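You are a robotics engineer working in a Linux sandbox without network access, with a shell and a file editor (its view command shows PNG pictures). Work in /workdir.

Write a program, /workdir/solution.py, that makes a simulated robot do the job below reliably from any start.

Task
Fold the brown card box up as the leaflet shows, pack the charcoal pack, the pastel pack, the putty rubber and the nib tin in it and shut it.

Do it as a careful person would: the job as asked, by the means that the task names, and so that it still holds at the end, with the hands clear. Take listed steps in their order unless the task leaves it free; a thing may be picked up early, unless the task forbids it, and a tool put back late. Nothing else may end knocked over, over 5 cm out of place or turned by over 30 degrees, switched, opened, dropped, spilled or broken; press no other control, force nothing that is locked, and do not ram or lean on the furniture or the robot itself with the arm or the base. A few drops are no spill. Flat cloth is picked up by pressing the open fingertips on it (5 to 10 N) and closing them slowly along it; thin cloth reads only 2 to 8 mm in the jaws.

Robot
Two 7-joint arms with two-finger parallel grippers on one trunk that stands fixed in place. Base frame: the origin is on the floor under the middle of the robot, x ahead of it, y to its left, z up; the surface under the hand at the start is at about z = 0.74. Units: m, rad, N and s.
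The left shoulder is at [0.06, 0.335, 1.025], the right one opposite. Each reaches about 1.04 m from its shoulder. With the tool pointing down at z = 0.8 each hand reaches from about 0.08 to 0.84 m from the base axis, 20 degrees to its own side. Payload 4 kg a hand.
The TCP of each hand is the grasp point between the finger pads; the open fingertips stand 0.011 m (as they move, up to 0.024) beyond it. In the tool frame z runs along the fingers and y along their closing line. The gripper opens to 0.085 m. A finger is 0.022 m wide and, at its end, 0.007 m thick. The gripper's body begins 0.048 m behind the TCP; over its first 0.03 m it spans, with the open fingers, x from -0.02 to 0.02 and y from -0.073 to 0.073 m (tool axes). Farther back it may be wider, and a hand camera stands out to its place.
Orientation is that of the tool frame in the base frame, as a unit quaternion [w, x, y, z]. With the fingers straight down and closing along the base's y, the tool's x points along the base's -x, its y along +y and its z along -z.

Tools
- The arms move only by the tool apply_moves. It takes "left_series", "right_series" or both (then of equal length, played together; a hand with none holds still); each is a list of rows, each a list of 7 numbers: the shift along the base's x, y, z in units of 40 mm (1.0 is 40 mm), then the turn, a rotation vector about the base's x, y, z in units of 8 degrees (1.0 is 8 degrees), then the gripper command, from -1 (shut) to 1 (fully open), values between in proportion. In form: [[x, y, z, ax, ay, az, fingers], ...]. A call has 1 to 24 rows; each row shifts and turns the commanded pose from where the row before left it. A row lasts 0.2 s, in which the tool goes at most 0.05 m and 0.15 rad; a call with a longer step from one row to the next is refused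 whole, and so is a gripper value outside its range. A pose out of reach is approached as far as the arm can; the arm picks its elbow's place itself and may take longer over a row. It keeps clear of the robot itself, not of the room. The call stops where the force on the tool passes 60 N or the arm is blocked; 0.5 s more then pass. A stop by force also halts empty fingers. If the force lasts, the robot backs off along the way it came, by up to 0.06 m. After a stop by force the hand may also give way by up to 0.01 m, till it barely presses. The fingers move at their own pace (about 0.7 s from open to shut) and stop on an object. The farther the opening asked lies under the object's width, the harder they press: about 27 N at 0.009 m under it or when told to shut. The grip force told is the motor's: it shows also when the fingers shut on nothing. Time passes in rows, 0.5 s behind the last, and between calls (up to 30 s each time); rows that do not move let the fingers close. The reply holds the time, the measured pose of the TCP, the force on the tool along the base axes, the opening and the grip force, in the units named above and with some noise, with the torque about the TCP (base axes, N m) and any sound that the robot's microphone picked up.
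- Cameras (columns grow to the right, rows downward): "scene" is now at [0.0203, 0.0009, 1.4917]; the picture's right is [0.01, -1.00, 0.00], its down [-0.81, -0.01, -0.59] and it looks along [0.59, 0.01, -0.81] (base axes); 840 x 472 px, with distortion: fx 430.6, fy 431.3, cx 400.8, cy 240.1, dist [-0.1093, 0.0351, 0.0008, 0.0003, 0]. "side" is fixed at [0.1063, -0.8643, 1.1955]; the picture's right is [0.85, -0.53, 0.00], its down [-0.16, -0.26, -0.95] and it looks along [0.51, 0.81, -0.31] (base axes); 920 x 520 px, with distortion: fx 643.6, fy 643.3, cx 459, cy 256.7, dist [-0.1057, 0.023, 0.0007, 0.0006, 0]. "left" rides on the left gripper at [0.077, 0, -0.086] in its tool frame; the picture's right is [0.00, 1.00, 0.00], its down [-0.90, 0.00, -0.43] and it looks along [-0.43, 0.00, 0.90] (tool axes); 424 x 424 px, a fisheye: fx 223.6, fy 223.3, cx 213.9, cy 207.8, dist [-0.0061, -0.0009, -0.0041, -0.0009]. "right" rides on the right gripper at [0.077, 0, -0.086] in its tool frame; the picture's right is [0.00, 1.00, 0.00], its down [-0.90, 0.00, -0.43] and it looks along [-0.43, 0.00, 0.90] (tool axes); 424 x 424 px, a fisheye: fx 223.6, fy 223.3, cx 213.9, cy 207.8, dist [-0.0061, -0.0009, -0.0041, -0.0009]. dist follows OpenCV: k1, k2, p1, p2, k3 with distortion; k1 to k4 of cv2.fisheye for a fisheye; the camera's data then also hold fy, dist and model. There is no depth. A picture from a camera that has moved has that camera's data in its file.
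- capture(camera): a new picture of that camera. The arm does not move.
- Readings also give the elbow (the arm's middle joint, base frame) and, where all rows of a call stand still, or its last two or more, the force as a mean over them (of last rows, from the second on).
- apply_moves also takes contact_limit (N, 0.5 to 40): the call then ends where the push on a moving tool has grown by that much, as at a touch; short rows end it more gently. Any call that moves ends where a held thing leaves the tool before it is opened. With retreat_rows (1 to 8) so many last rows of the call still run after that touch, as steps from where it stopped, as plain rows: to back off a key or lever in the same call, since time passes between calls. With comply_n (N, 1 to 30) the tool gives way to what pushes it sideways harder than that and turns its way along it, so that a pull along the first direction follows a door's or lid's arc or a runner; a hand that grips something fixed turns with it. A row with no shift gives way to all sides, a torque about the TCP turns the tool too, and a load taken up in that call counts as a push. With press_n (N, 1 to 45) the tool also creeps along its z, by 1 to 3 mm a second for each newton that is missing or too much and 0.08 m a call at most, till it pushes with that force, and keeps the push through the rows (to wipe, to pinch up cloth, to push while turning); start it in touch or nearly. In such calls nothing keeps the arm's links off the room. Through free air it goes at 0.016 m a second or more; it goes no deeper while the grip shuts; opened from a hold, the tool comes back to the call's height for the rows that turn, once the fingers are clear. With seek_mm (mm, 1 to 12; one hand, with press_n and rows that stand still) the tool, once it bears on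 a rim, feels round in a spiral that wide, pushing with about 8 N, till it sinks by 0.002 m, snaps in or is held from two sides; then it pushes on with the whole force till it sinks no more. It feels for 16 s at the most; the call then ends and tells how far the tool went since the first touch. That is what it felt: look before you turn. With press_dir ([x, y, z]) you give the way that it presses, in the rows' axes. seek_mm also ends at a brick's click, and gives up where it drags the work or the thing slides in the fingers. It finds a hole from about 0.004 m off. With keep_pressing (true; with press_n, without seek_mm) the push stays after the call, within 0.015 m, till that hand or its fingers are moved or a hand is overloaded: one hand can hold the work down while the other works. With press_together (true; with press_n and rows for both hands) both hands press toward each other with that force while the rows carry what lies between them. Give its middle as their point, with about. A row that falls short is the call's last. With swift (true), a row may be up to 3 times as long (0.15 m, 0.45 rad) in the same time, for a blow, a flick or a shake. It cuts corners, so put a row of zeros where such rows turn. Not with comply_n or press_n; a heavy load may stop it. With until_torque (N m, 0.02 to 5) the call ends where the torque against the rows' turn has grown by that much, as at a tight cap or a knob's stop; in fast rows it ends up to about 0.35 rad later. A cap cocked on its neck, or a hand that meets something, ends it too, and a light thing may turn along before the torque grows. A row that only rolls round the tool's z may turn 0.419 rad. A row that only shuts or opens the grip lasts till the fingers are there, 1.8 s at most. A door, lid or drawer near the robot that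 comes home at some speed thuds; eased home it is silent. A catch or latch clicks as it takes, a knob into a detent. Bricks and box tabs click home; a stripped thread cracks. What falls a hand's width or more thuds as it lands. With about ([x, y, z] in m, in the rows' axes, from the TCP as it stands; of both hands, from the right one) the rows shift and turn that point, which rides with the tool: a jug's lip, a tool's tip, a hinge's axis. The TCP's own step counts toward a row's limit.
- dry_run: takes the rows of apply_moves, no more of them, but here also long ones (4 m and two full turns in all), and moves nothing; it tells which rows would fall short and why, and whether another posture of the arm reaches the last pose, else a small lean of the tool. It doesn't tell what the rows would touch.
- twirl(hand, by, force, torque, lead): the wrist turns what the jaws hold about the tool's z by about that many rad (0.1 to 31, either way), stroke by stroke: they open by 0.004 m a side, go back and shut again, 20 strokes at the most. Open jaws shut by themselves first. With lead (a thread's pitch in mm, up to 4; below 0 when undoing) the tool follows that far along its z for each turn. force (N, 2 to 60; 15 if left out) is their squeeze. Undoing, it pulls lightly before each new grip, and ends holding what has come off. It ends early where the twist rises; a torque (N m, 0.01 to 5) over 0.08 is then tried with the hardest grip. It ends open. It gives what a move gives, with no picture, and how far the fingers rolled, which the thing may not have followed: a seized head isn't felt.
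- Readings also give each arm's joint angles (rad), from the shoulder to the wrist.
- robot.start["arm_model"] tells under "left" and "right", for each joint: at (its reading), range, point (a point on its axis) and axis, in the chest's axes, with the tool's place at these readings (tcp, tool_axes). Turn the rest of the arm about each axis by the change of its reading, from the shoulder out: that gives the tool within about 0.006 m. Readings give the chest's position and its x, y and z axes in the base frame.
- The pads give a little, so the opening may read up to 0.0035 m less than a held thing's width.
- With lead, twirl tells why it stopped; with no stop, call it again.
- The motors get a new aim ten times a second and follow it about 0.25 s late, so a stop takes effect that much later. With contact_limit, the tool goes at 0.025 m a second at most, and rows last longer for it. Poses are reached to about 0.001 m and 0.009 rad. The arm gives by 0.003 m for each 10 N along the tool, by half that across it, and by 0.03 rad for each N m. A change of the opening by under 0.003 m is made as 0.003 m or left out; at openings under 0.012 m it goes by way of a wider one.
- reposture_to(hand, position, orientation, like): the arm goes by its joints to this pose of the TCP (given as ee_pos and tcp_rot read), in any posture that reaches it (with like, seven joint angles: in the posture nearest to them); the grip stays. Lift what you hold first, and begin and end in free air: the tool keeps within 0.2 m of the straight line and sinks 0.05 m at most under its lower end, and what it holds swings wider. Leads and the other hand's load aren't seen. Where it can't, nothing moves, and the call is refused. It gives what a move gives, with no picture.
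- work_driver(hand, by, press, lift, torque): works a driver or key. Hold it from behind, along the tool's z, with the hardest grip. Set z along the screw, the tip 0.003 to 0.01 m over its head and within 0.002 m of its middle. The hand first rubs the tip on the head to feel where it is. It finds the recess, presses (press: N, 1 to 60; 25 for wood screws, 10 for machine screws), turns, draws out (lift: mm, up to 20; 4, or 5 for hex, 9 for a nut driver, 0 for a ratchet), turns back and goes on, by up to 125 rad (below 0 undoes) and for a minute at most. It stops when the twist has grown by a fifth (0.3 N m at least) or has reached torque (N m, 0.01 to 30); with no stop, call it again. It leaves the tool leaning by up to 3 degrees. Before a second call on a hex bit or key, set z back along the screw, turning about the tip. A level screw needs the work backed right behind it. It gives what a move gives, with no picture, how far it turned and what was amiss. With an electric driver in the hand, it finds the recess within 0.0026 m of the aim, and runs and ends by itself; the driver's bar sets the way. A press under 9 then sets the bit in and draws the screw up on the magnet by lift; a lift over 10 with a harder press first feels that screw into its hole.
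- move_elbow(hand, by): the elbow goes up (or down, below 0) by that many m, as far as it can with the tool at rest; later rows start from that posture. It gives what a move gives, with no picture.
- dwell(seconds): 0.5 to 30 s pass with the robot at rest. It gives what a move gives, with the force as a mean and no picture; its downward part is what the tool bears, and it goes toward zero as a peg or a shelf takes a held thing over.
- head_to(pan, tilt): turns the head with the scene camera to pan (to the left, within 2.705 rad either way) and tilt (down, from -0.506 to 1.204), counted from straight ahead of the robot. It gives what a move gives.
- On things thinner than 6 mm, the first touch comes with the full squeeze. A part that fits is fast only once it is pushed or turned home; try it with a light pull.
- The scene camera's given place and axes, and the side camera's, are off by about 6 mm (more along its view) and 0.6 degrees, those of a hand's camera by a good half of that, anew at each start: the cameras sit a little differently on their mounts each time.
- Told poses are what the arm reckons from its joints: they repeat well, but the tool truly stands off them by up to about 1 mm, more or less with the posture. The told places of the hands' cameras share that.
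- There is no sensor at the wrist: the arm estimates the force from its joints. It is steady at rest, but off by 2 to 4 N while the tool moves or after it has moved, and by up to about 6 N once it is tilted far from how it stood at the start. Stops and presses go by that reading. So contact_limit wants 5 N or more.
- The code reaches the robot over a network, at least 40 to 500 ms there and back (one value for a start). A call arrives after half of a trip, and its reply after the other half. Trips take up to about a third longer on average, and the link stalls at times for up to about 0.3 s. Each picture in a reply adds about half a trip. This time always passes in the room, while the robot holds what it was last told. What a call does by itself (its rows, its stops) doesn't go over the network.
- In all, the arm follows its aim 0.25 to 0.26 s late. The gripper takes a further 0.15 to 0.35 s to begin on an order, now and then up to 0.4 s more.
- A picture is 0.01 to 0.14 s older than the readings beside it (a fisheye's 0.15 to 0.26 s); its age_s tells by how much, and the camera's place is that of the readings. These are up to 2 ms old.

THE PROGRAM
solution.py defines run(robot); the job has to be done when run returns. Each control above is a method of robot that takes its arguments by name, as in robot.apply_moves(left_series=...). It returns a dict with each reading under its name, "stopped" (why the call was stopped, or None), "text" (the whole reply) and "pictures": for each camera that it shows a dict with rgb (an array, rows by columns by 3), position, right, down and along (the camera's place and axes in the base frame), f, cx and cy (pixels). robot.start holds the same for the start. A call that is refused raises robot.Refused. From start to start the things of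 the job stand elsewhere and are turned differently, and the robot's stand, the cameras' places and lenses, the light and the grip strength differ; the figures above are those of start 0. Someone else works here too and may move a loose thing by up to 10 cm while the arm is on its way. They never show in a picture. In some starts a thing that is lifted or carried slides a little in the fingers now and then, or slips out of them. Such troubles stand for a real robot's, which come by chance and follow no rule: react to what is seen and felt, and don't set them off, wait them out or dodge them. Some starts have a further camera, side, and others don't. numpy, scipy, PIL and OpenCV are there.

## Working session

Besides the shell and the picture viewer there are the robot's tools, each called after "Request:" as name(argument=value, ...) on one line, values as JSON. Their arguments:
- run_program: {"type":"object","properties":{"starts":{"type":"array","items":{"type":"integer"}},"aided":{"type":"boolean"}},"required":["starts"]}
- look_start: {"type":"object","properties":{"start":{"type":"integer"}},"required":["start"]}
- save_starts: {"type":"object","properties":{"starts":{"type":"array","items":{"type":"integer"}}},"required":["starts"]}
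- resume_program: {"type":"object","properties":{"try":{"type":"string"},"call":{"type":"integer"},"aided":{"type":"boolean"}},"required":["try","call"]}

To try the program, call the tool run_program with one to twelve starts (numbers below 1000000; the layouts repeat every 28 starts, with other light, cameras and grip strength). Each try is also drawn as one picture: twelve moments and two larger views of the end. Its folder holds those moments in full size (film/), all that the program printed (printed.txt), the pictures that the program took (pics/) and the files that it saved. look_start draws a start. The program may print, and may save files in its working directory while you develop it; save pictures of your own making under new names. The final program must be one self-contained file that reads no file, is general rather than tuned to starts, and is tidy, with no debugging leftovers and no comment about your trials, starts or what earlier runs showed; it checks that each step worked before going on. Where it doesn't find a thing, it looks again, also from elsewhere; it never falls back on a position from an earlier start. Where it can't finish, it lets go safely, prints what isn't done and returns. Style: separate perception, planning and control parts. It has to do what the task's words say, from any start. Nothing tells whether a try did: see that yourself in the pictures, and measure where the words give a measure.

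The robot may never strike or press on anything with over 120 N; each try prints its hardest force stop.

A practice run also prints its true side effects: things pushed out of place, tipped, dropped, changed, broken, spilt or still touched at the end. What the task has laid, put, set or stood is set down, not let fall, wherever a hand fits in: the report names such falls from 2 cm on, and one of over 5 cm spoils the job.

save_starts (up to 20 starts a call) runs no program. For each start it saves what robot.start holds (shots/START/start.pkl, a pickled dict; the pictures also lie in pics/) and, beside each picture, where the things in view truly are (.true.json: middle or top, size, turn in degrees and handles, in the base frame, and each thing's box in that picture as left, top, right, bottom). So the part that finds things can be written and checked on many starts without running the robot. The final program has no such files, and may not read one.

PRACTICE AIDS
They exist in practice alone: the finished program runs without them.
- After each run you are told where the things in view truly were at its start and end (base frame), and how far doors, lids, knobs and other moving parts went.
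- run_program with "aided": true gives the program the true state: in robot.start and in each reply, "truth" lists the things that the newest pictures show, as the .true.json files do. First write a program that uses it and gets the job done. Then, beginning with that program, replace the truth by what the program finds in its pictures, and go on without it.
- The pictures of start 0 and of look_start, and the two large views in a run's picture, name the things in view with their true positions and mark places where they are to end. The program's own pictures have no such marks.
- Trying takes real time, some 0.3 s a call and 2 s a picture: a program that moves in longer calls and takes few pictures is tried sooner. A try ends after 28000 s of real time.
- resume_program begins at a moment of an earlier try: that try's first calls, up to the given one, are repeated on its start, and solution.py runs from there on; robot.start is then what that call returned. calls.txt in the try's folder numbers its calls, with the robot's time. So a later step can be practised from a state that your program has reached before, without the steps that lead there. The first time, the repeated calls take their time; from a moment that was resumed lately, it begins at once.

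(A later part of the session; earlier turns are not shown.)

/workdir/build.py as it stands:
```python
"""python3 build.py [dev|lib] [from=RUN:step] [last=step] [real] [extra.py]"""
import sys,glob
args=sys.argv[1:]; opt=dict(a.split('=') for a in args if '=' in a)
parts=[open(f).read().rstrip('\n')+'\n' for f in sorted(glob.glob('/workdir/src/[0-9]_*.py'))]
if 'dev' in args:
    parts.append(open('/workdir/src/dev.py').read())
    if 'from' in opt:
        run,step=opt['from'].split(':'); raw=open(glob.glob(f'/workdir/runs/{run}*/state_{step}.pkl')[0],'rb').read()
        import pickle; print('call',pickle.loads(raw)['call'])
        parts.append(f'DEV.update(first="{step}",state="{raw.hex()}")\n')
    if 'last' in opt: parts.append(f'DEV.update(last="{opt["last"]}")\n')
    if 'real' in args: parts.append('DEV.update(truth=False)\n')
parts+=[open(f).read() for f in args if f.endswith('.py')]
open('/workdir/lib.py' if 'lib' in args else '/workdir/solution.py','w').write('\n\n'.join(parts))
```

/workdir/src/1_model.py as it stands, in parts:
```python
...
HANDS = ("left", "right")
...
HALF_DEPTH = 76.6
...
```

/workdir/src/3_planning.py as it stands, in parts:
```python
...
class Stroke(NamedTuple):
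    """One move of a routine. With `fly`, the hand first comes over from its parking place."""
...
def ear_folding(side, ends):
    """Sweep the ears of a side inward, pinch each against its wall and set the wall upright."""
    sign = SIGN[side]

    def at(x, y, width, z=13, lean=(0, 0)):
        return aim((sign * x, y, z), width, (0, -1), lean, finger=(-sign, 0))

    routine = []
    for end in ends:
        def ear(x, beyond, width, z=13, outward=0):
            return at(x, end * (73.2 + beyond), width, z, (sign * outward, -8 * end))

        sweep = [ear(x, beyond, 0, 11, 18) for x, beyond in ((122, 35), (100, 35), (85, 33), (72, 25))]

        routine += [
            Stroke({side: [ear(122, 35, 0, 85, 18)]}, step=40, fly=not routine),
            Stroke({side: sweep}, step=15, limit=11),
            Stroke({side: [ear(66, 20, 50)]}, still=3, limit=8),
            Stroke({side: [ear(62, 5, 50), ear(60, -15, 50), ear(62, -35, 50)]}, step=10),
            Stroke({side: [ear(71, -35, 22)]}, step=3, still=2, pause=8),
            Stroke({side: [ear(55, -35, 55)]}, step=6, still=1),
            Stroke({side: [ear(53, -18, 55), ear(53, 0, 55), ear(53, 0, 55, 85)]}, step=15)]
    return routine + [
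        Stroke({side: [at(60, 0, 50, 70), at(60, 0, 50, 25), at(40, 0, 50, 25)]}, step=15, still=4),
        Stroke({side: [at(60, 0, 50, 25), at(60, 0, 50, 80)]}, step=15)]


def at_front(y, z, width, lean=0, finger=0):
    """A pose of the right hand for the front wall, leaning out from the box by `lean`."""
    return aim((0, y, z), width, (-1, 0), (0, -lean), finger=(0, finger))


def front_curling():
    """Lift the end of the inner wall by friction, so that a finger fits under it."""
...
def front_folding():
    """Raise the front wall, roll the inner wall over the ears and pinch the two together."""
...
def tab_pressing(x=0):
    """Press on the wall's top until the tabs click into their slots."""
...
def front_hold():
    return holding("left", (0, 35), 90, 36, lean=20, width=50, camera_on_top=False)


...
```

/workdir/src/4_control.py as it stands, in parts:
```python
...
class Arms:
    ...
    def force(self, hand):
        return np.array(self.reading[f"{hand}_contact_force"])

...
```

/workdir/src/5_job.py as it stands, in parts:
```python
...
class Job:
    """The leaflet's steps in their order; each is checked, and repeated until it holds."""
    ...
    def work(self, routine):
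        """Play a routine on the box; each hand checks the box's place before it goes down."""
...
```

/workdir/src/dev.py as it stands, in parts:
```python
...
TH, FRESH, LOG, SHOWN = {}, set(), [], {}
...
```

```bash
cd /workdir; ls -la --time-style=full-iso runs/032_start*/log.txt; cut -c1-150 runs/032_start9/log.txt | sed -n '/== lock the front/,$p' | head -32; echo; cut -c1-170 runs/032_start0/log.txt | sed -n '1,75p' | grep -v glance; python3 - <<'E'
import collections
L=[l.split() for l in open('/workdir/runs/032_start9/calls.txt') if l[0].isdigit()]
c=collections.Counter(); n=collections.Counter(); t=0
for l in L:
    c[l[3]]+=float(l[1])-t; n[l[3]]+=1; t=float(l[1])
print(c,n)
E
```

```text
-rw-r--r-- 1 agent agent  6556 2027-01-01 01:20:46.045293944 +0000 runs/032_start0/log.txt
-rw-r--r-- 1 agent agent 13618 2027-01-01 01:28:59.210311303 +0000 runs/032_start9/log.txt
== lock the front wall 182
   185 fly l [ -0.4  34.3 109.8] w50 F[-0.9  1.3  1.5]  [-1.   0.7 -1.2  2.2  0.4  0.7 -2. ]
glance 187 [370.4 251.2  -0.2]  err [ 0.3 -1.5 -0.4] {} 
   188  l [-0.7 34.9 11.8] w50 F[-0.9  1.2  0.7]  
   189 press l [ 0.5 34.7  6.4] w53 F[-2.6  0.7 33.4]  
   191 fly r [   0.2 -156.   113.5] w61 F[-1.2 -0.4 -0.2]  [ 0.3  0.9 -1.1  1.6  0.9  1.1  1.5]
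glance 193 [370.4 251.2  -0.2]  err [ 0.7  2.3 -0.4] {} 
   194  r [  -0.4 -156.4   13.7] w61 F[-0.   1.3  0.2]  
   195  r [   0.7 -143.     4.7] w64 F[ -2.9 -14.8  10. ]  
   196  r [   0.4 -108.3   49.5] w61 F[-1.5 -4.4  5.5] WT=14 IW=64 
   197  r [  -0.4 -173.    48.6] w61 F[-0.5  0.9  0. ] WT=3 IW=30 
   198  r [   0.2 -201.    39.8] w0 F[-0.9  1.6 -1.6]  
   199  r [  -0.7 -196.9    5.7] w0 F[-0.5  1.6 -2.2]  
   200  r [ -0.2 -60.8  73.4] w0 F[ 0.3 -1.3  2.1] FW=83 WT=11 IW=52 
   201  r [  0.6 -43.9  60. ] w0 F[-2.9 -9.7 12.2] FW=91 WT=17 IW=69 
   202  r [  0.2 -63.7  58. ] w40 F[0.4 1.1 4. ] FW=88 IW=83 
   203  r [ -0.5 -61.9  34.4] w34 F[-0.6  0.3  2.4] WT=15 IW=114 LFE=92 RFE=92 
   204  r [ -0.8 -62.8  25.4] w28 F[-1.1  0.2  3.7] FW=90 IW=128 LFE=90 RFE=90 
   205  r [ -1.  -64.5  23.7] w24 F[-3. -2. 10.] WT=20 
   206  r [ -0.8 -67.5  19.7] w19 F[-3.3 -1.3 11.9] WT=35 IW=126 
   207  r [ -0.8 -71.4  16.1] w11 F[-3.9 -3.5 13.1] WT=52 IW=124 
   209  r [ -0.7 -72.3  14.9] w9 F[-3.1 -1.8 11. ] WT=59 IW=120 RS=88 
   210  r [ -0.2 -72.7   8.6] w24 F[-2.2  1.7 -0.1] WT=51 IW=118 
   211  r [ -0.3 -74.3  74.8] w24 F[-1.6 -0.3 -0.5] FW=52 WT=31 IW=72 RS=86 
   212  r [ -0.4 -73.6  74.8] w0 F[-0.4 -0.3  0.1]  
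   213  r [ -0.3 -71.9  50.3] w0 F[-1.8 -1.1 13.8] FW=50 WT=35 IW=88 LS=90 RS=90 
   214  r [ -0.8 -73.8  75. ] w0 F[-0.4  0.9 -0.2] WT=31 IW=72 LS=87 RS=86 
   ! 217 stopped in row 3 (left hand): the held thing left the tool; the commanded pose is now the measured one 
look 222 [370.8 252.2   0.1]  err [ 0.2  2.3 -0.6] {'FW': (50, 90)} 
   225 fly l [ -0.1  35.  109.5] w50 F[-0.5  1.1  1.1]  [-1.   0.7 -1.2  2.2  0.4  0.7 -2. ]
glance 227 [370.8 252.    0. ]  err [ 0.1  0.1 -0.6] {} 
   228  l [-0.5 34.3 11.8] w50 F[-1.7  1.5  0.5]  

mounts [ 2.9  3.5 -5.8 -0.4  0.2  0.2] [ 2.9 -0.8 -1.7  0.   0.2  0.1] [-2.9  0.6 -1.2  0.2  0.   0.1]
survey 29 [566.8 182.7  38.2]  err [-1.3  3.4  0.4] {} 
# raise_sides 29
== raise the left side 29
   31 fly l [ 34.9  -0.7 109.9] w60 F[-3.3 -1.9  0.4]  [-0.3  1.3 -1.1  0.8  0.6  1.7  2. ]
   34  l [34.7 -0.3 11.8] w60 F[-2.  -0.2  0.2]  
   35 press l [35.1 -1.6  8.1] w64 F[-4.6  0.9 29.4]  
   37 fly r [-126.8    0.1  113. ] w40 F[-1.7  2.6  1.1]  [ 0.3  1.  -1.1  1.3  0.9  1.2  0.8]
   40  r [-127.1    0.6   12.2] w40 F[-0.6 -0.4  0.1]  
   41  r [-113.     0.7    3.2] w44 F[-20.   -1.5   9. ]  
   42  r [-99.6   0.7  33. ] w42 F[-13.8  -0.7   4.6] LS=40 
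   43  r [-126.1    0.6    4.8] w40 F[-0.3  0.5  1.4] LS=12 
   45  r [-43.4   1.4  30.5] w41 F[-7.1  1.6 10.2] LS=141 LBE=-14 LFE=-14 
   46  r [-89.5   0.3  79.1] w40 F[-0.9  2.5 -1.3] LS=83 LBE=-1 LFE=-1 
look 53 [572.1 186.4  38. ]  err [-1.8  2.8  0.2] {'LS': (83, 84)} 
== slide the box 53
   56 fly l [-91.7   0.  109.8] w50 F[-2.4 -0.7 -0.1]  [-0.2  0.9 -1.2  1.6  0.9  1.2 -0.3]
   59  l [-91.5   0.1  22. ] w50 F[-0.6  1.  -0.1]  
   60  l [-91.5  -0.1  22. ] w3 F[-1.3 -1.2 -0.6] LS=90 
   62  l [-24.7 158.2  23. ] w3 F[-0.9 -1.  -0.9]  
   63  l [-24.2 158.8  22.2] w3 F[-1.6 -0.6 -0.7]  
   64  l [-24.4 159.   22. ] w32 F[-1.6 -1.1 -1.5] LS=83 
   65  l [-24.6 159.1  90.5] w32 F[-1.5 -1.1 -0.1]  
look 70 [454.4 203.9 -90.1]  err [0.7 0.8 0.3] {} 
== raise the right side 70
   73 fly l [-34.8   0.1 109.5] w60 F[ 1.5 -1.5 -1.3]  [-0.9  0.9 -1.1  1.9  0.4  0.7  1.3]
   76  l [-33.9  -0.3  11.5] w60 F[ 2.2 -0.8  0.1]  
   77 press l [-34.4   1.2   8.1] w64 F[ 2.6 -1.3 31.1]  
   79 fly r [126.5   0.4 111.9] w40 F[-1.1 -1.2  1. ]  [ 0.2  1.  -1.1  1.4  0.9  1.2  1.8]
   82  r [126.7   0.5  11.9] w40 F[ 1.6 -1.2 -0.3]  
   83  r [115.3   1.9   3.1] w44 F[17.9 -1.6  9.2]  
   84  r [103.    2.9  33.9] w43 F[13.3 -3.   5.3] RS=42 
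   85  r [126.8   0.2   4.1] w40 F[-1.7  0.4  0.5] RS=12 
   87  r [44.9 -0.4 29.6] w41 F[ 8.1 -3.6  9.4] RS=145 RBE=-25 RFE=-26 
   88  r [90.2  0.1 78.7] w40 F[ 0.2  0.6 -1.6] RS=86 RBE=-11 RFE=-11 
   ! 91 stopped in row 3 (left hand): the held thing left the tool; the commanded pose is now the measured one 
look 96 [455.  205.8 -90. ]  err [0.4 1.  0.6] {'RS': (86, 87)} 
# fold_ears 96
== fold the left ears in 96
   98 fly r [ 34.8  -0.8 109.7] w61 F[-0.1 -1.1  0.7]  [ 0.1  1.  -1.1  1.5  0.9  0.7  0.2]
   101  r [34.8 -0.9 12.5] w61 F[ 0.2 -0.4  0.3]  
   102 press r [35.2  0.2  8.6] w62 F[ 0.5 -3.7 11.9]  
   105 fly l [-122.   109.1   84.6] w0 F[ 1.8 -1.9 -1.1]  [-0.9  1.  -1.2  1.7  0.9  0.9  2.6]
   108  l [-71.8  99.   11.2] w0 F[-0.3  0.4 -0.5] LS=91 LBE=64 
   109  l [-90.7  93.6  12.8] w50 F[ 1.5 -1.2 -1.1] LBE=84 
   110  l [-86.6  37.6  13.4] w50 F[ 0.4 -0.3 -1.6] LS=82 LBE=145 
   112  l [-82.9  38.5  12.6] w22 F[ 1.1 -0.6 -1. ] LS=89 LBE=158 
   113  l [-81.5  37.8  13.4] w56 F[ 1.9 -1.2 -0.5] LS=84 LBE=134 
   ! 114 stopped in row 5 (right hand): the held thing left the tool; the commanded pose is now the measured one 
   115  l [-77.6  72.1  85.7] w60 F[ 4.4 -3.7 -7.2] FW=2 BW=6 LS=57 LBE=110 
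   ! 116 stopped in row 3 (right hand): the held thing left the tool; the commanded pose is now the measured one 
   117  l [-122.3 -108.1   85.5] w0 F[ 1.4 -2.4 -0.9] FW=0 BW=0 LS=73 LBE=94 RS=84 
   ! 118 stopped in row 7 (left hand): the force on the tool passed its limit at 62 N (the readings are from after the stop); the commanded pose is now the measured one 
   118  l [-134.7 -109.1   29.1] w0 F[ 1.1  0.6 -1. ] LS=59 
look 124 [466.8 210.2 -78.4]  err [ 0.6 -3.  -7.7] {'LS': (60, 77), 'LBE': (94, 0), 'LFE': (-2, -1)} 
   126 fly r [ 34.4  -0.6 109.6] w60 F[0.5 1.5 1.3]  [ 0.1  1.2 -1.2  1.3  0.8  0.9  0.6]
   129  r [34.2 -0.8 11.9] w60 F[-2.4  0.3 -1. ]  
   130 press r [34.3  0.1  8.6] w62 F[ 1.2 -2.  15. ]  
   133 fly l [-121.8 -108.9   85.5] w0 F[ 1.1 -1.4  1.2]  [-1.1  0.9 -1.3  2.2  0.7  0.8  2.4]
   136  l [ -77.8 -104.7   11.6] w0 F[ -9.2 -10.7   5.2] LS=21 
look 143 [499.  183.8 -62.8]  err [-33.8  20.8 -17.2] {'LS': (46, 66), 'LBE': (94, 94), 'LFE': (1, -2)} LS=46
   145 fly r [ 34.9   0.4 110.3] w62 F[1.3 1.4 0.5]  [ 0.2  1.2 -1.2  1.   0.6  1.1  1.1]
   148  r [34.7 -0.2 12.3] w62 F[ 0.6 -0.5  0.8]  
   149 press r [35.2  1.2  8.8] w62 F[ 1.5 -4.6 13.7]  
   152 fly l [-121.6 -108.4   85.4] w0 F[ 2.1 -0.9  0. ]  [-0.9  0.7 -1.2  2.3  0.7  0.6  2. ]
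Counter({'apply_moves': 569.3, 'reposture_to': 227.2, 'dwell': 62.600000000000065, 'capture': 14.399999999999896, 'head_to': 1.2999999999999998}) Counter({'apply_moves': 234, 'capture': 64, 'reposture_to': 34, 'dwell': 10, 'head_to': 1})
```

```bash
cd /workdir
python3 - <<'E'
p='/workdir/src/3_planning.py'; s=open(p).read()
s=s.replace("[ear(53, -18, 55), ear(53, 0, 55), ear(53, 0, 55, 85)]","[ear(53, -18, 55), ear(53, 22, 55), ear(53, 22, 55, 85)]")
open(p,'w').write(s)
E
cat > /tmp/x1.py <<'E'
def lock_front(self):
    routine = front_hold() + front_curling() + front_folding()[:6]
    routine += [Stroke({"right": [at_front(y, z, w, 0, 1)]}, step=3, still=1, limit=35) for y, z, w in ((-49,23,28),(-55,19,21),(-62,16,14),(-69,14,6))]
    self.work(routine)
    self.work([Stroke({"right": [at_front(-73, z, 6, 0, 1)]}, step=4, still=2, limit=55) for z in (10,6,2,-2,-6,-10)][:4])
    for z in (-6,-10):
        if self.arms.force("right")[2]<40 and self.arms.heard.count("click")<2: self.work([Stroke({"right": [at_front(-73, z, 6, 0, 1)]}, step=4, still=2, limit=55)])
    self.work([Stroke({"right": [at_front(-73, 8, 0)]}), Stroke({"right": [at_front(-73, 8, 24)]}, still=2), Stroke({"right": [at_front(-73, 75, 24)]}, step=25)]+tab_pressing())
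    print("\n".join(LOG[-27:]))
    self.arms.parked=set(HANDS)
lock_front.__name__="lock_front"; Job.lock_front=lock_front
E
python3 build.py dev from=032_start9:lock_front last=lock_front /tmp/x1.py
```

```text
call 165
```

Request:
resume_program(try="032_start9", call=182, aided=true)

```text
start 9: the program ran to its end; ended at 562 s after 43 calls; force stops 0; side effects: class box is still touched; picture: runs/033_start9/film.png
truly, at the start (base frame, m): brown card box middle [0.384, 0.215, 0.741], turned -66.0 degrees; charcoal pack middle [0.555, 0.027, 0.757], turned -18.0 degrees; brown card box inside top [0.386, 0.216, 0.743], turned -66.0 degrees; pastel pack middle [0.529, -0.038, 0.757], turned -21.0 degrees; putty rubber middle [0.503, -0.103, 0.756], turned -23.0 degrees; nib tin middle [0.477, -0.168, 0.757], turned -22.0 degrees; goods board middle [0.515, -0.073, 0.744], turned -22.0 degrees; brown card box back wall middle [0.476, 0.256, 0.741], turned to -0.0 degrees (shut 90.0, open 0.0); brown card box right back ear middle [0.522, 0.151, 0.741], turned to 0.0 degrees (shut 90.0, open 0.0); brown card box lid middle [0.563, 0.294, 0.741], turned to 0.0 degrees (shut 90.0, open 0.0); brown card box right lid wing middle [0.608, 0.2, 0.741], turned to 0.0 degrees (shut 90.0, open 0.0); brown card box right side middle [0.431, 0.11, 0.741], turned to 0.0 degrees (shut 90.0, open 0.0); brown card box left back ear middle [0.429, 0.361, 0.741], turned to 0.0 degrees (shut 90.0, open 0.0); brown card box left lid wing middle [0.523, 0.392, 0.741], turned to 0.0 degrees (shut 90.0, open 0.0); brown card box left side middle [0.337, 0.321, 0.741], turned to 0.0 degrees (shut 90.0, open 0.0); brown card box lid flap middle [0.645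, 0.331, 0.741], turned to 0.0 degrees (shut 90.0, open 0.0)
truly, at the end (base frame, m): brown card box middle [0.371, 0.251, 0.741], turned 0.0 degrees; charcoal pack middle [0.555, 0.027, 0.757], turned -18.0 degrees; brown card box inside top [0.371, 0.253, 0.743], turned 0.0 degrees; pastel pack middle [0.529, -0.038, 0.757], turned -21.0 degrees; putty rubber middle [0.503, -0.103, 0.756], turned -23.0 degrees; nib tin middle [0.477, -0.168, 0.757], turned -22.0 degrees; brown card box inner wall middle [0.371, 0.165, 0.794], turned to 72.6 degrees (shut 90.0, open 0.0); brown card box back wall middle [0.371, 0.351, 0.741], turned to 0.0 degrees (shut 90.0, open 0.0); brown card box wall top middle [0.371, 0.144, 0.781], turned to 33.9 degrees (shut 90.0, open 0.0); brown card box right back ear middle [0.438, 0.322, 0.767], turned to 94.0 degrees (shut 90.0, open 0.0); brown card box left back ear middle [0.304, 0.323, 0.766], turned to 93.7 degrees (shut 90.0, open 0.0); brown card box front wall middle [0.371, 0.159, 0.76], turned to 50.1 degrees (shut 90.0, open 0.0); brown card box right front ear middle [0.435, 0.178, 0.767], turned to 90.6 degrees (shut 90.0, open 0.0); brown card box left front ear middle [0.307, 0.178, 0.767], turned to 90.4 degrees (shut 90.0, open 0.0); brown card box right side middle [0.464, 0.251, 0.765], turned to 86.2 degrees (shut 90.0, open 0.0); brown card box left side middle [0.278, 0.251, 0.765], turned to 86.6 degrees (shut 90.0, open 0.0)
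truly, parts that move: brown card box back wall turns from 90 (shut) to 0 (open) degrees: -0 at the start, -0.3 to -0 on the way, 0 at the end; brown card box right back ear turns from 90 (shut) to 0 (open) degrees: 0 at the start, -25.3 to 158.2 on the way, 94 at the end; brown card box lid turns from 90 (shut) to 0 (open) degrees: 0 at the start, 0 to 0.1 on the way, -0 at the end; brown card box right lid wing turns from 90 (shut) to 0 (open) degrees: 0 at the start, 0 to 0 on the way, 0 at the end; brown card box right side turns from 90 (shut) to 0 (open) degrees: 0 at the start, 0 to 145.2 on the way, 86.2 at the end; brown card box left back ear turns from 90 (shut) to 0 (open) degrees: 0 at the start, -27.3 to 158.2 on the way, 93.7 at the end; brown card box left lid wing turns from 90 (shut) to 0 (open) degrees: 0 at the start, 0 to 0.4 on the way, 0.4 at the end; brown card box left side turns from 90 (shut) to 0 (open) degrees: 0 at the start, 0 to 145.9 on the way, 86.6 at the end
glance 17 [370.6 251.2  -0.2]  err [ 0.4  2.2 -0.4] {} 
   18  r [  -0.1 -156.2   13.7] w61 F[-0.7  0.6 -0.2]  
   19  r [   0.7 -142.8    5. ] w64 F[ -2.6 -13.9   9.9]  
   20  r [   0.6 -109.    49.6] w62 F[-1.2 -5.   6.7] WT=16 IW=62 
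   21  r [  -0.  -173.4   48.7] w61 F[-0.5  1.9  0.5] WT=4 IW=28 
   22  r [   0.4 -201.    40.3] w0 F[-1.   2.5 -0.7]  
   23  r [  -0.1 -197.5    6.6] w0 F[ 0.3  2.1 -1.5]  
   24  r [ -0.5 -61.7  74. ] w0 F[ 0.  -0.5  3.5] FW=84 WT=12 IW=48 
   25  r [  0.8 -44.6  59.5] w0 F[-2.  -8.8 10.3] FW=91 WT=19 IW=66 
   26  r [  0.3 -63.6  58.2] w40 F[0.9 0.8 4.1] IW=79 
   27  r [ -0.6 -62.1  34.8] w36 F[-0.9  0.2  3. ] WT=17 IW=111 
   28  r [ -0.8 -63.7  25.7] w28 F[-1.   0.8  3.4] IW=126 LFE=90 RFE=90 
   29  r [ -0.8 -65.1  23.9] w24 F[-2.8 -0.3  7.5] WT=22 
   30  r [ -0.5 -67.5  22.4] w19 F[-2.5  1.3  9.1] WT=31 
   31  r [ -1.  -70.6  19.2] w13 F[-1.6  1.8  6.8] WT=46 
   32  r [ -0.7 -72.4  17.5] w9 F[-1.4  4.5  8.9] WT=58 IW=121 
   33  r [ -0.4 -72.2  16.8] w9 F[-2.2  2.3 14. ] WT=60 IW=120 RS=88 
   34  r [ -0.4 -72.6  13.4] w9 F[-2.   2.4 14.7]  
   35  r [ -0.4 -72.4   9.6] w9 F[-2.1  2.6 14.9]  
   36  r [  0.2 -72.3   5.5] w9 F[-2.5  2.1 15.4]  
   37  r [  0.2 -72.6   3.7] w9 F[-2.   0.8 19.2]  
   38  r [  0.1 -72.7   3.7] w9 F[ 0.8  5.5 -1.3]  
   39  r [ -0.3 -73.2   8.6] w24 F[-0.2  2.6  0.5] WT=52 IW=117 
   40  r [ -0.  -73.8  75.5] w24 F[-0.1 -0.2  0.3] FW=52 WT=34 IW=73 RS=86 
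   41  r [ -0.5 -73.3  75.2] w0 F[-0.6 -0.4  0.4]  
   42  r [ -0.7 -72.1  50.2] w0 F[-1.9 -2.9 13.7] WT=37 IW=86 LS=90 RS=90 
   43  r [ -0.7 -74.6  75.6] w0 F[-0.8 -0.7 -0.9] FW=50 WT=34 IW=73 LS=87 RS=86 
DONE 43 114
```

```bash
cd /workdir; cat > /tmp/x1.py <<'E'
def lock_front(self):
    ramp = [at_front(-HALF_DEPTH - out, z, 0, lean) for out, z, lean in ((85, 8, 40), (76, 18, 38), (64, 36, 30), (46, 52, 18), (24, 61, 8), (8, 62, 0))]
    routine = front_hold() + front_curling() + front_folding()[:2] + [Stroke({"right": ramp}, step=10)]
    routine += [Stroke({"right": [at_front(y, z, 0, l)]}, step=6, limit=35) for y, z, l in ((-76,61,0),(-68,59,0),(-60,56,0),(-52,53,0),(-45,50,-4),(-42,47,-8))]
    routine += front_folding()[4:]+tab_pressing()
    self.work(routine)
    print("\n".join(LOG[-27:]))
    self.arms.parked=set(HANDS)
lock_front.__name__="lock_front"; Job.lock_front=lock_front
E
python3 build.py dev from=032_start9:lock_front last=lock_front /tmp/x1.py
```

```text
call 165
```

Request:
resume_program(try="032_start9", call=182, aided=true)

```text
start 9: the program ran to its end; ended at 563 s after 43 calls; force stops 0; side effects: class box is still touched; picture: runs/034_start9/film.png
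truly, at the start (base frame, m): brown card box middle [0.384, 0.215, 0.741], turned -66.0 degrees; charcoal pack middle [0.555, 0.027, 0.757], turned -18.0 degrees; brown card box inside top [0.386, 0.216, 0.743], turned -66.0 degrees; pastel pack middle [0.529, -0.038, 0.757], turned -21.0 degrees; putty rubber middle [0.503, -0.103, 0.756], turned -23.0 degrees; nib tin middle [0.477, -0.168, 0.757], turned -22.0 degrees; goods board middle [0.515, -0.073, 0.744], turned -22.0 degrees; brown card box back wall middle [0.476, 0.256, 0.741], turned to -0.0 degrees (shut 90.0, open 0.0); brown card box right back ear middle [0.522, 0.151, 0.741], turned to 0.0 degrees (shut 90.0, open 0.0); brown card box lid middle [0.563, 0.294, 0.741], turned to 0.0 degrees (shut 90.0, open 0.0); brown card box right lid wing middle [0.608, 0.2, 0.741], turned to 0.0 degrees (shut 90.0, open 0.0); brown card box right side middle [0.431, 0.11, 0.741], turned to 0.0 degrees (shut 90.0, open 0.0); brown card box left back ear middle [0.429, 0.361, 0.741], turned to 0.0 degrees (shut 90.0, open 0.0); brown card box left lid wing middle [0.523, 0.392, 0.741], turned to 0.0 degrees (shut 90.0, open 0.0); brown card box left side middle [0.337, 0.321, 0.741], turned to 0.0 degrees (shut 90.0, open 0.0); brown card box lid flap middle [0.645, 0.331, 0.741], turned to 0.0 degrees (shut 90.0, open 0.0)
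truly, at the end (base frame, m): brown card box middle [0.371, 0.251, 0.741], turned 0.0 degrees; charcoal pack middle [0.555, 0.027, 0.757], turned -18.0 degrees; brown card box inside top [0.371, 0.253, 0.743], turned 0.0 degrees; pastel pack middle [0.529, -0.038, 0.757], turned -21.0 degrees; putty rubber middle [0.503, -0.103, 0.756], turned -23.0 degrees; nib tin middle [0.477, -0.168, 0.757], turned -22.0 degrees; brown card box inner wall middle [0.371, 0.164, 0.795], turned to 71.8 degrees (shut 90.0, open 0.0); brown card box back wall middle [0.371, 0.352, 0.742], turned to 0.0 degrees (shut 90.0, open 0.0); brown card box wall top middle [0.371, 0.144, 0.781], turned to 31.2 degrees (shut 90.0, open 0.0); brown card box right back ear middle [0.438, 0.323, 0.767], turned to 94.0 degrees (shut 90.0, open 0.0); brown card box left back ear middle [0.304, 0.323, 0.766], turned to 93.7 degrees (shut 90.0, open 0.0); brown card box front wall middle [0.371, 0.159, 0.759], turned to 49.4 degrees (shut 90.0, open 0.0); brown card box left front ear middle [0.307, 0.178, 0.767], turned to 90.4 degrees (shut 90.0, open 0.0); brown card box right front ear middle [0.435, 0.178, 0.767], turned to 90.6 degrees (shut 90.0, open 0.0); brown card box right side middle [0.464, 0.251, 0.765], turned to 86.2 degrees (shut 90.0, open 0.0); brown card box left side middle [0.278, 0.252, 0.765], turned to 86.6 degrees (shut 90.0, open 0.0)
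truly, parts that move: brown card box back wall turns from 90 (shut) to 0 (open) degrees: -0 at the start, -0.2 to -0 on the way, 0 at the end; brown card box right back ear turns from 90 (shut) to 0 (open) degrees: 0 at the start, 0 to 94 on the way, 94 at the end; brown card box lid turns from 90 (shut) to 0 (open) degrees: 0 at the start, 0 to 0.1 on the way, -0 at the end; brown card box right lid wing turns from 90 (shut) to 0 (open) degrees: 0 at the start, 0 to 0 on the way, 0 at the end; brown card box right side turns from 90 (shut) to 0 (open) degrees: 0 at the start, 0 to 90.1 on the way, 86.2 at the end; brown card box left back ear turns from 90 (shut) to 0 (open) degrees: 0 at the start, 0 to 93.7 on the way, 93.7 at the end; brown card box left lid wing turns from 90 (shut) to 0 (open) degrees: 0 at the start, 0 to 0.4 on the way, 0.4 at the end; brown card box left side turns from 90 (shut) to 0 (open) degrees: 0 at the start, 0 to 90 on the way, 86.6 at the end
   15 fly r [  -0.3 -156.   113.8] w61 F[-1.7 -0.   0. ]  [ 0.3  0.9 -1.2  1.6  0.9  1.1  1.5]
glance 17 [370.4 251.2  -0.2]  err [ 0.6  2.1 -0.4] {} 
   18  r [   0.2 -155.9   14.7] w61 F[-0.9  0.3 -0.4]  
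   19  r [   1.2 -142.7    4.8] w64 F[ -1.4 -14.7   8.3]  
   20  r [   1.  -108.1   49.7] w62 F[-0.9 -4.6  5.7] WT=14 IW=64 
   21  r [   0.3 -172.5   48.3] w61 F[-0.3  0.7 -0.5] WT=3 IW=29 
   22  r [  -0.1 -200.9   40.2] w0 F[ 0.5  1.9 -0.4]  
   23  r [  -0.2 -196.2    6. ] w0 F[ 0.4  1.2 -1.5]  
   24  r [  0.6 -83.9  66.1] w0 F[ 1.  -2.8  4.4] FW=70 WT=14 IW=56 
   25  r [  0.6 -74.2  65.7] w0 F[ 0.5 -1.7  5.4] FW=78 
   26  r [  0.2 -65.9  64.4] w0 F[ 0.2 -0.8  5. ] FW=86 
   27  r [  0.2 -59.4  60.8] w0 F[ 1.7 -3.2  6.3] FW=91 WT=16 IW=60 
   28  r [ -0.6 -51.1  57.5] w0 F[-0.2 -3.5  5.1] WT=22 IW=66 LFE=97 RFE=98 
   29  r [ -0.7 -43.4  55.2] w0 F[-0.6 -2.3  4.7] IW=71 
   30  r [  0.2 -40.7  55.4] w0 F[-3.3 -9.6 10.6]  
   31  r [ -0.9 -63.7  57.6] w40 F[0.1 0.8 2.6] FW=81 WT=19 IW=85 LFE=94 RFE=95 
   32  r [ -0.5 -62.2  34.3] w35 F[-0.1  0.1  3.4] FW=88 IW=111 LFE=91 RFE=91 
   33  r [ -0.8 -62.7  25.9] w28 F[-1.9 -1.   3. ] FW=90 IW=123 
   34  r [ -0.7 -65.   22.5] w24 F[-3.1 -1.2  7.5] WT=23 IW=127 
   35  r [ -0.7 -67.5  19.3] w19 F[-2.1 -0.7 10.4] WT=34 
   36  r [ -0.7 -71.2  15.8] w12 F[-1.9 -1.6 10.5] WT=50 IW=124 
   38  r [ -0.8 -72.5  14.5] w9 F[-2.8 -1.6 10.2] WT=59 IW=120 RS=88 
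   39  r [ -0.8 -72.8   8.7] w24 F[-2.9  2.5  0.5] WT=52 IW=118 LFE=90 
   40  r [ -0.6 -73.9  75.6] w24 F[-0.3 -0.9 -0.7] FW=52 WT=31 IW=72 RS=86 RFE=89 
   41  r [ -0.3 -73.9  75.4] w0 F[-0.3 -0.6 -0.3]  
   42  r [ -0.8 -71.6  50.4] w0 F[-2.9 -1.7 15.1] FW=50 WT=35 IW=88 LS=90 RS=90 RFE=91 
   43  r [ -0.2 -73.5  75.1] w0 F[ 0.5 -0.3 -0.6] WT=31 IW=72 LS=87 RS=86 
DONE 43 112
```

```bash
cd /workdir; cat > /tmp/x1.py <<'E'
def lock_front(self):
    ramp = [at_front(-HALF_DEPTH - out, z, 0, lean) for out, z, lean in ((85, 8, 40), (76, 17, 38), (62, 33, 32), (44, 47, 22), (26, 54, 14), (12, 55, 10))]
    routine = front_hold() + front_curling() + front_folding()[:2] + [Stroke({"right": ramp}, step=10)]
    routine += [Stroke({"right": [at_front(y, z, 0, l)]}, step=6, limit=40) for y, z, l in ((-82,55,10),(-76,54,10),(-71,52,10),(-66,49,10),(-61,46,10),(-56,44,10),(-50,44,10))]
    routine += [Stroke({"right": [at_front(-45, 49, 0, 10, 1), at_front(-45, 49, 40, 0, 1)]}, step=3, still=1),
       Stroke({"right": [at_front(-45, 42, 40, 0, 1), at_front(-45, 31, 35, 0, 1)]}, step=6)]
    routine += front_folding()[6:]+tab_pressing()
    self.work(routine)
    print("\n".join(LOG[-23:]))
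    self.arms.parked=set(HANDS)
lock_front.__name__="lock_front"; Job.lock_front=lock_front
E
python3 build.py dev from=032_start9:lock_front last=lock_front /tmp/x1.py
```

```text
call 165
```

Request:
resume_program(try="032_start9", call=182, aided=true)

```text
start 9: the program ran to its end; ended at 560 s after 38 calls; force stops 0; side effects: none; picture: runs/035_start9/film.png
truly, at the start (base frame, m): brown card box middle [0.384, 0.215, 0.741], turned -66.0 degrees; charcoal pack middle [0.555, 0.027, 0.757], turned -18.0 degrees; brown card box inside top [0.386, 0.216, 0.743], turned -66.0 degrees; pastel pack middle [0.529, -0.038, 0.757], turned -21.0 degrees; putty rubber middle [0.503, -0.103, 0.756], turned -23.0 degrees; nib tin middle [0.477, -0.168, 0.757], turned -22.0 degrees; goods board middle [0.515, -0.073, 0.744], turned -22.0 degrees; brown card box back wall middle [0.476, 0.256, 0.741], turned to -0.0 degrees (shut 90.0, open 0.0); brown card box right back ear middle [0.522, 0.151, 0.741], turned to 0.0 degrees (shut 90.0, open 0.0); brown card box lid middle [0.563, 0.294, 0.741], turned to 0.0 degrees (shut 90.0, open 0.0); brown card box right lid wing middle [0.608, 0.2, 0.741], turned to 0.0 degrees (shut 90.0, open 0.0); brown card box right side middle [0.431, 0.11, 0.741], turned to 0.0 degrees (shut 90.0, open 0.0); brown card box left back ear middle [0.429, 0.361, 0.741], turned to 0.0 degrees (shut 90.0, open 0.0); brown card box left lid wing middle [0.523, 0.392, 0.741], turned to 0.0 degrees (shut 90.0, open 0.0); brown card box left side middle [0.337, 0.321, 0.741], turned to 0.0 degrees (shut 90.0, open 0.0); brown card box lid flap middle [0.645, 0.331, 0.741], turned to 0.0 degrees (shut 90.0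, open 0.0)
truly, at the end (base frame, m): brown card box middle [0.371, 0.252, 0.742], turned 0.0 degrees; charcoal pack middle [0.555, 0.027, 0.757], turned -18.0 degrees; brown card box inside top [0.371, 0.253, 0.743], turned 0.0 degrees; pastel pack middle [0.529, -0.038, 0.757], turned -21.0 degrees; putty rubber middle [0.503, -0.103, 0.756], turned -23.0 degrees; nib tin middle [0.477, -0.168, 0.757], turned -22.0 degrees; brown card box right back ear middle [0.438, 0.323, 0.767], turned to 93.9 degrees (shut 90.0, open 0.0); brown card box lid middle [0.371, 0.447, 0.742], turned to -0.0 degrees (shut 90.0, open 0.0); brown card box back wall middle [0.371, 0.352, 0.742], turned to 0.0 degrees (shut 90.0, open 0.0); brown card box left back ear middle [0.304, 0.323, 0.766], turned to 93.7 degrees (shut 90.0, open 0.0); brown card box right lid wing middle [0.476, 0.45, 0.742], turned to 0.0 degrees (shut 90.0, open 0.0); brown card box lid flap middle [0.371, 0.538, 0.741], turned to 0.0 degrees (shut 90.0, open 0.0); brown card box right side middle [0.464, 0.252, 0.765], turned to 86.2 degrees (shut 90.0, open 0.0); brown card box left lid wing middle [0.266, 0.45, 0.742], turned to 0.4 degrees (shut 90.0, open 0.0); brown card box left side middle [0.278, 0.252, 0.765], turned to 86.6 degrees (shut 90.0, open 0.0); brown card box inner wall middle [0.371, 0.15, 0.804], turned to 52.3 degrees (shut 90.0, open 0.0)
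truly, parts that move: brown card box back wall turns from 90 (shut) to 0 (open) degrees: -0 at the start, -0.2 to -0 on the way, 0 at the end; brown card box right back ear turns from 90 (shut) to 0 (open) degrees: 0 at the start, 0 to 94 on the way, 93.9 at the end; brown card box lid turns from 90 (shut) to 0 (open) degrees: 0 at the start, 0 to 0.1 on the way, -0 at the end; brown card box right lid wing turns from 90 (shut) to 0 (open) degrees: 0 at the start, 0 to 0 on the way, 0 at the end; brown card box right side turns from 90 (shut) to 0 (open) degrees: 0 at the start, 0 to 89.2 on the way, 86.2 at the end; brown card box left back ear turns from 90 (shut) to 0 (open) degrees: 0 at the start, 0 to 93.7 on the way, 93.7 at the end; brown card box left lid wing turns from 90 (shut) to 0 (open) degrees: 0 at the start, 0 to 0.4 on the way, 0.4 at the end; brown card box left side turns from 90 (shut) to 0 (open) degrees: 0 at the start, 0 to 89.3 on the way, 86.6 at the end
Not done: the right hand is 16 mm off its aim and feels 25 N.
```

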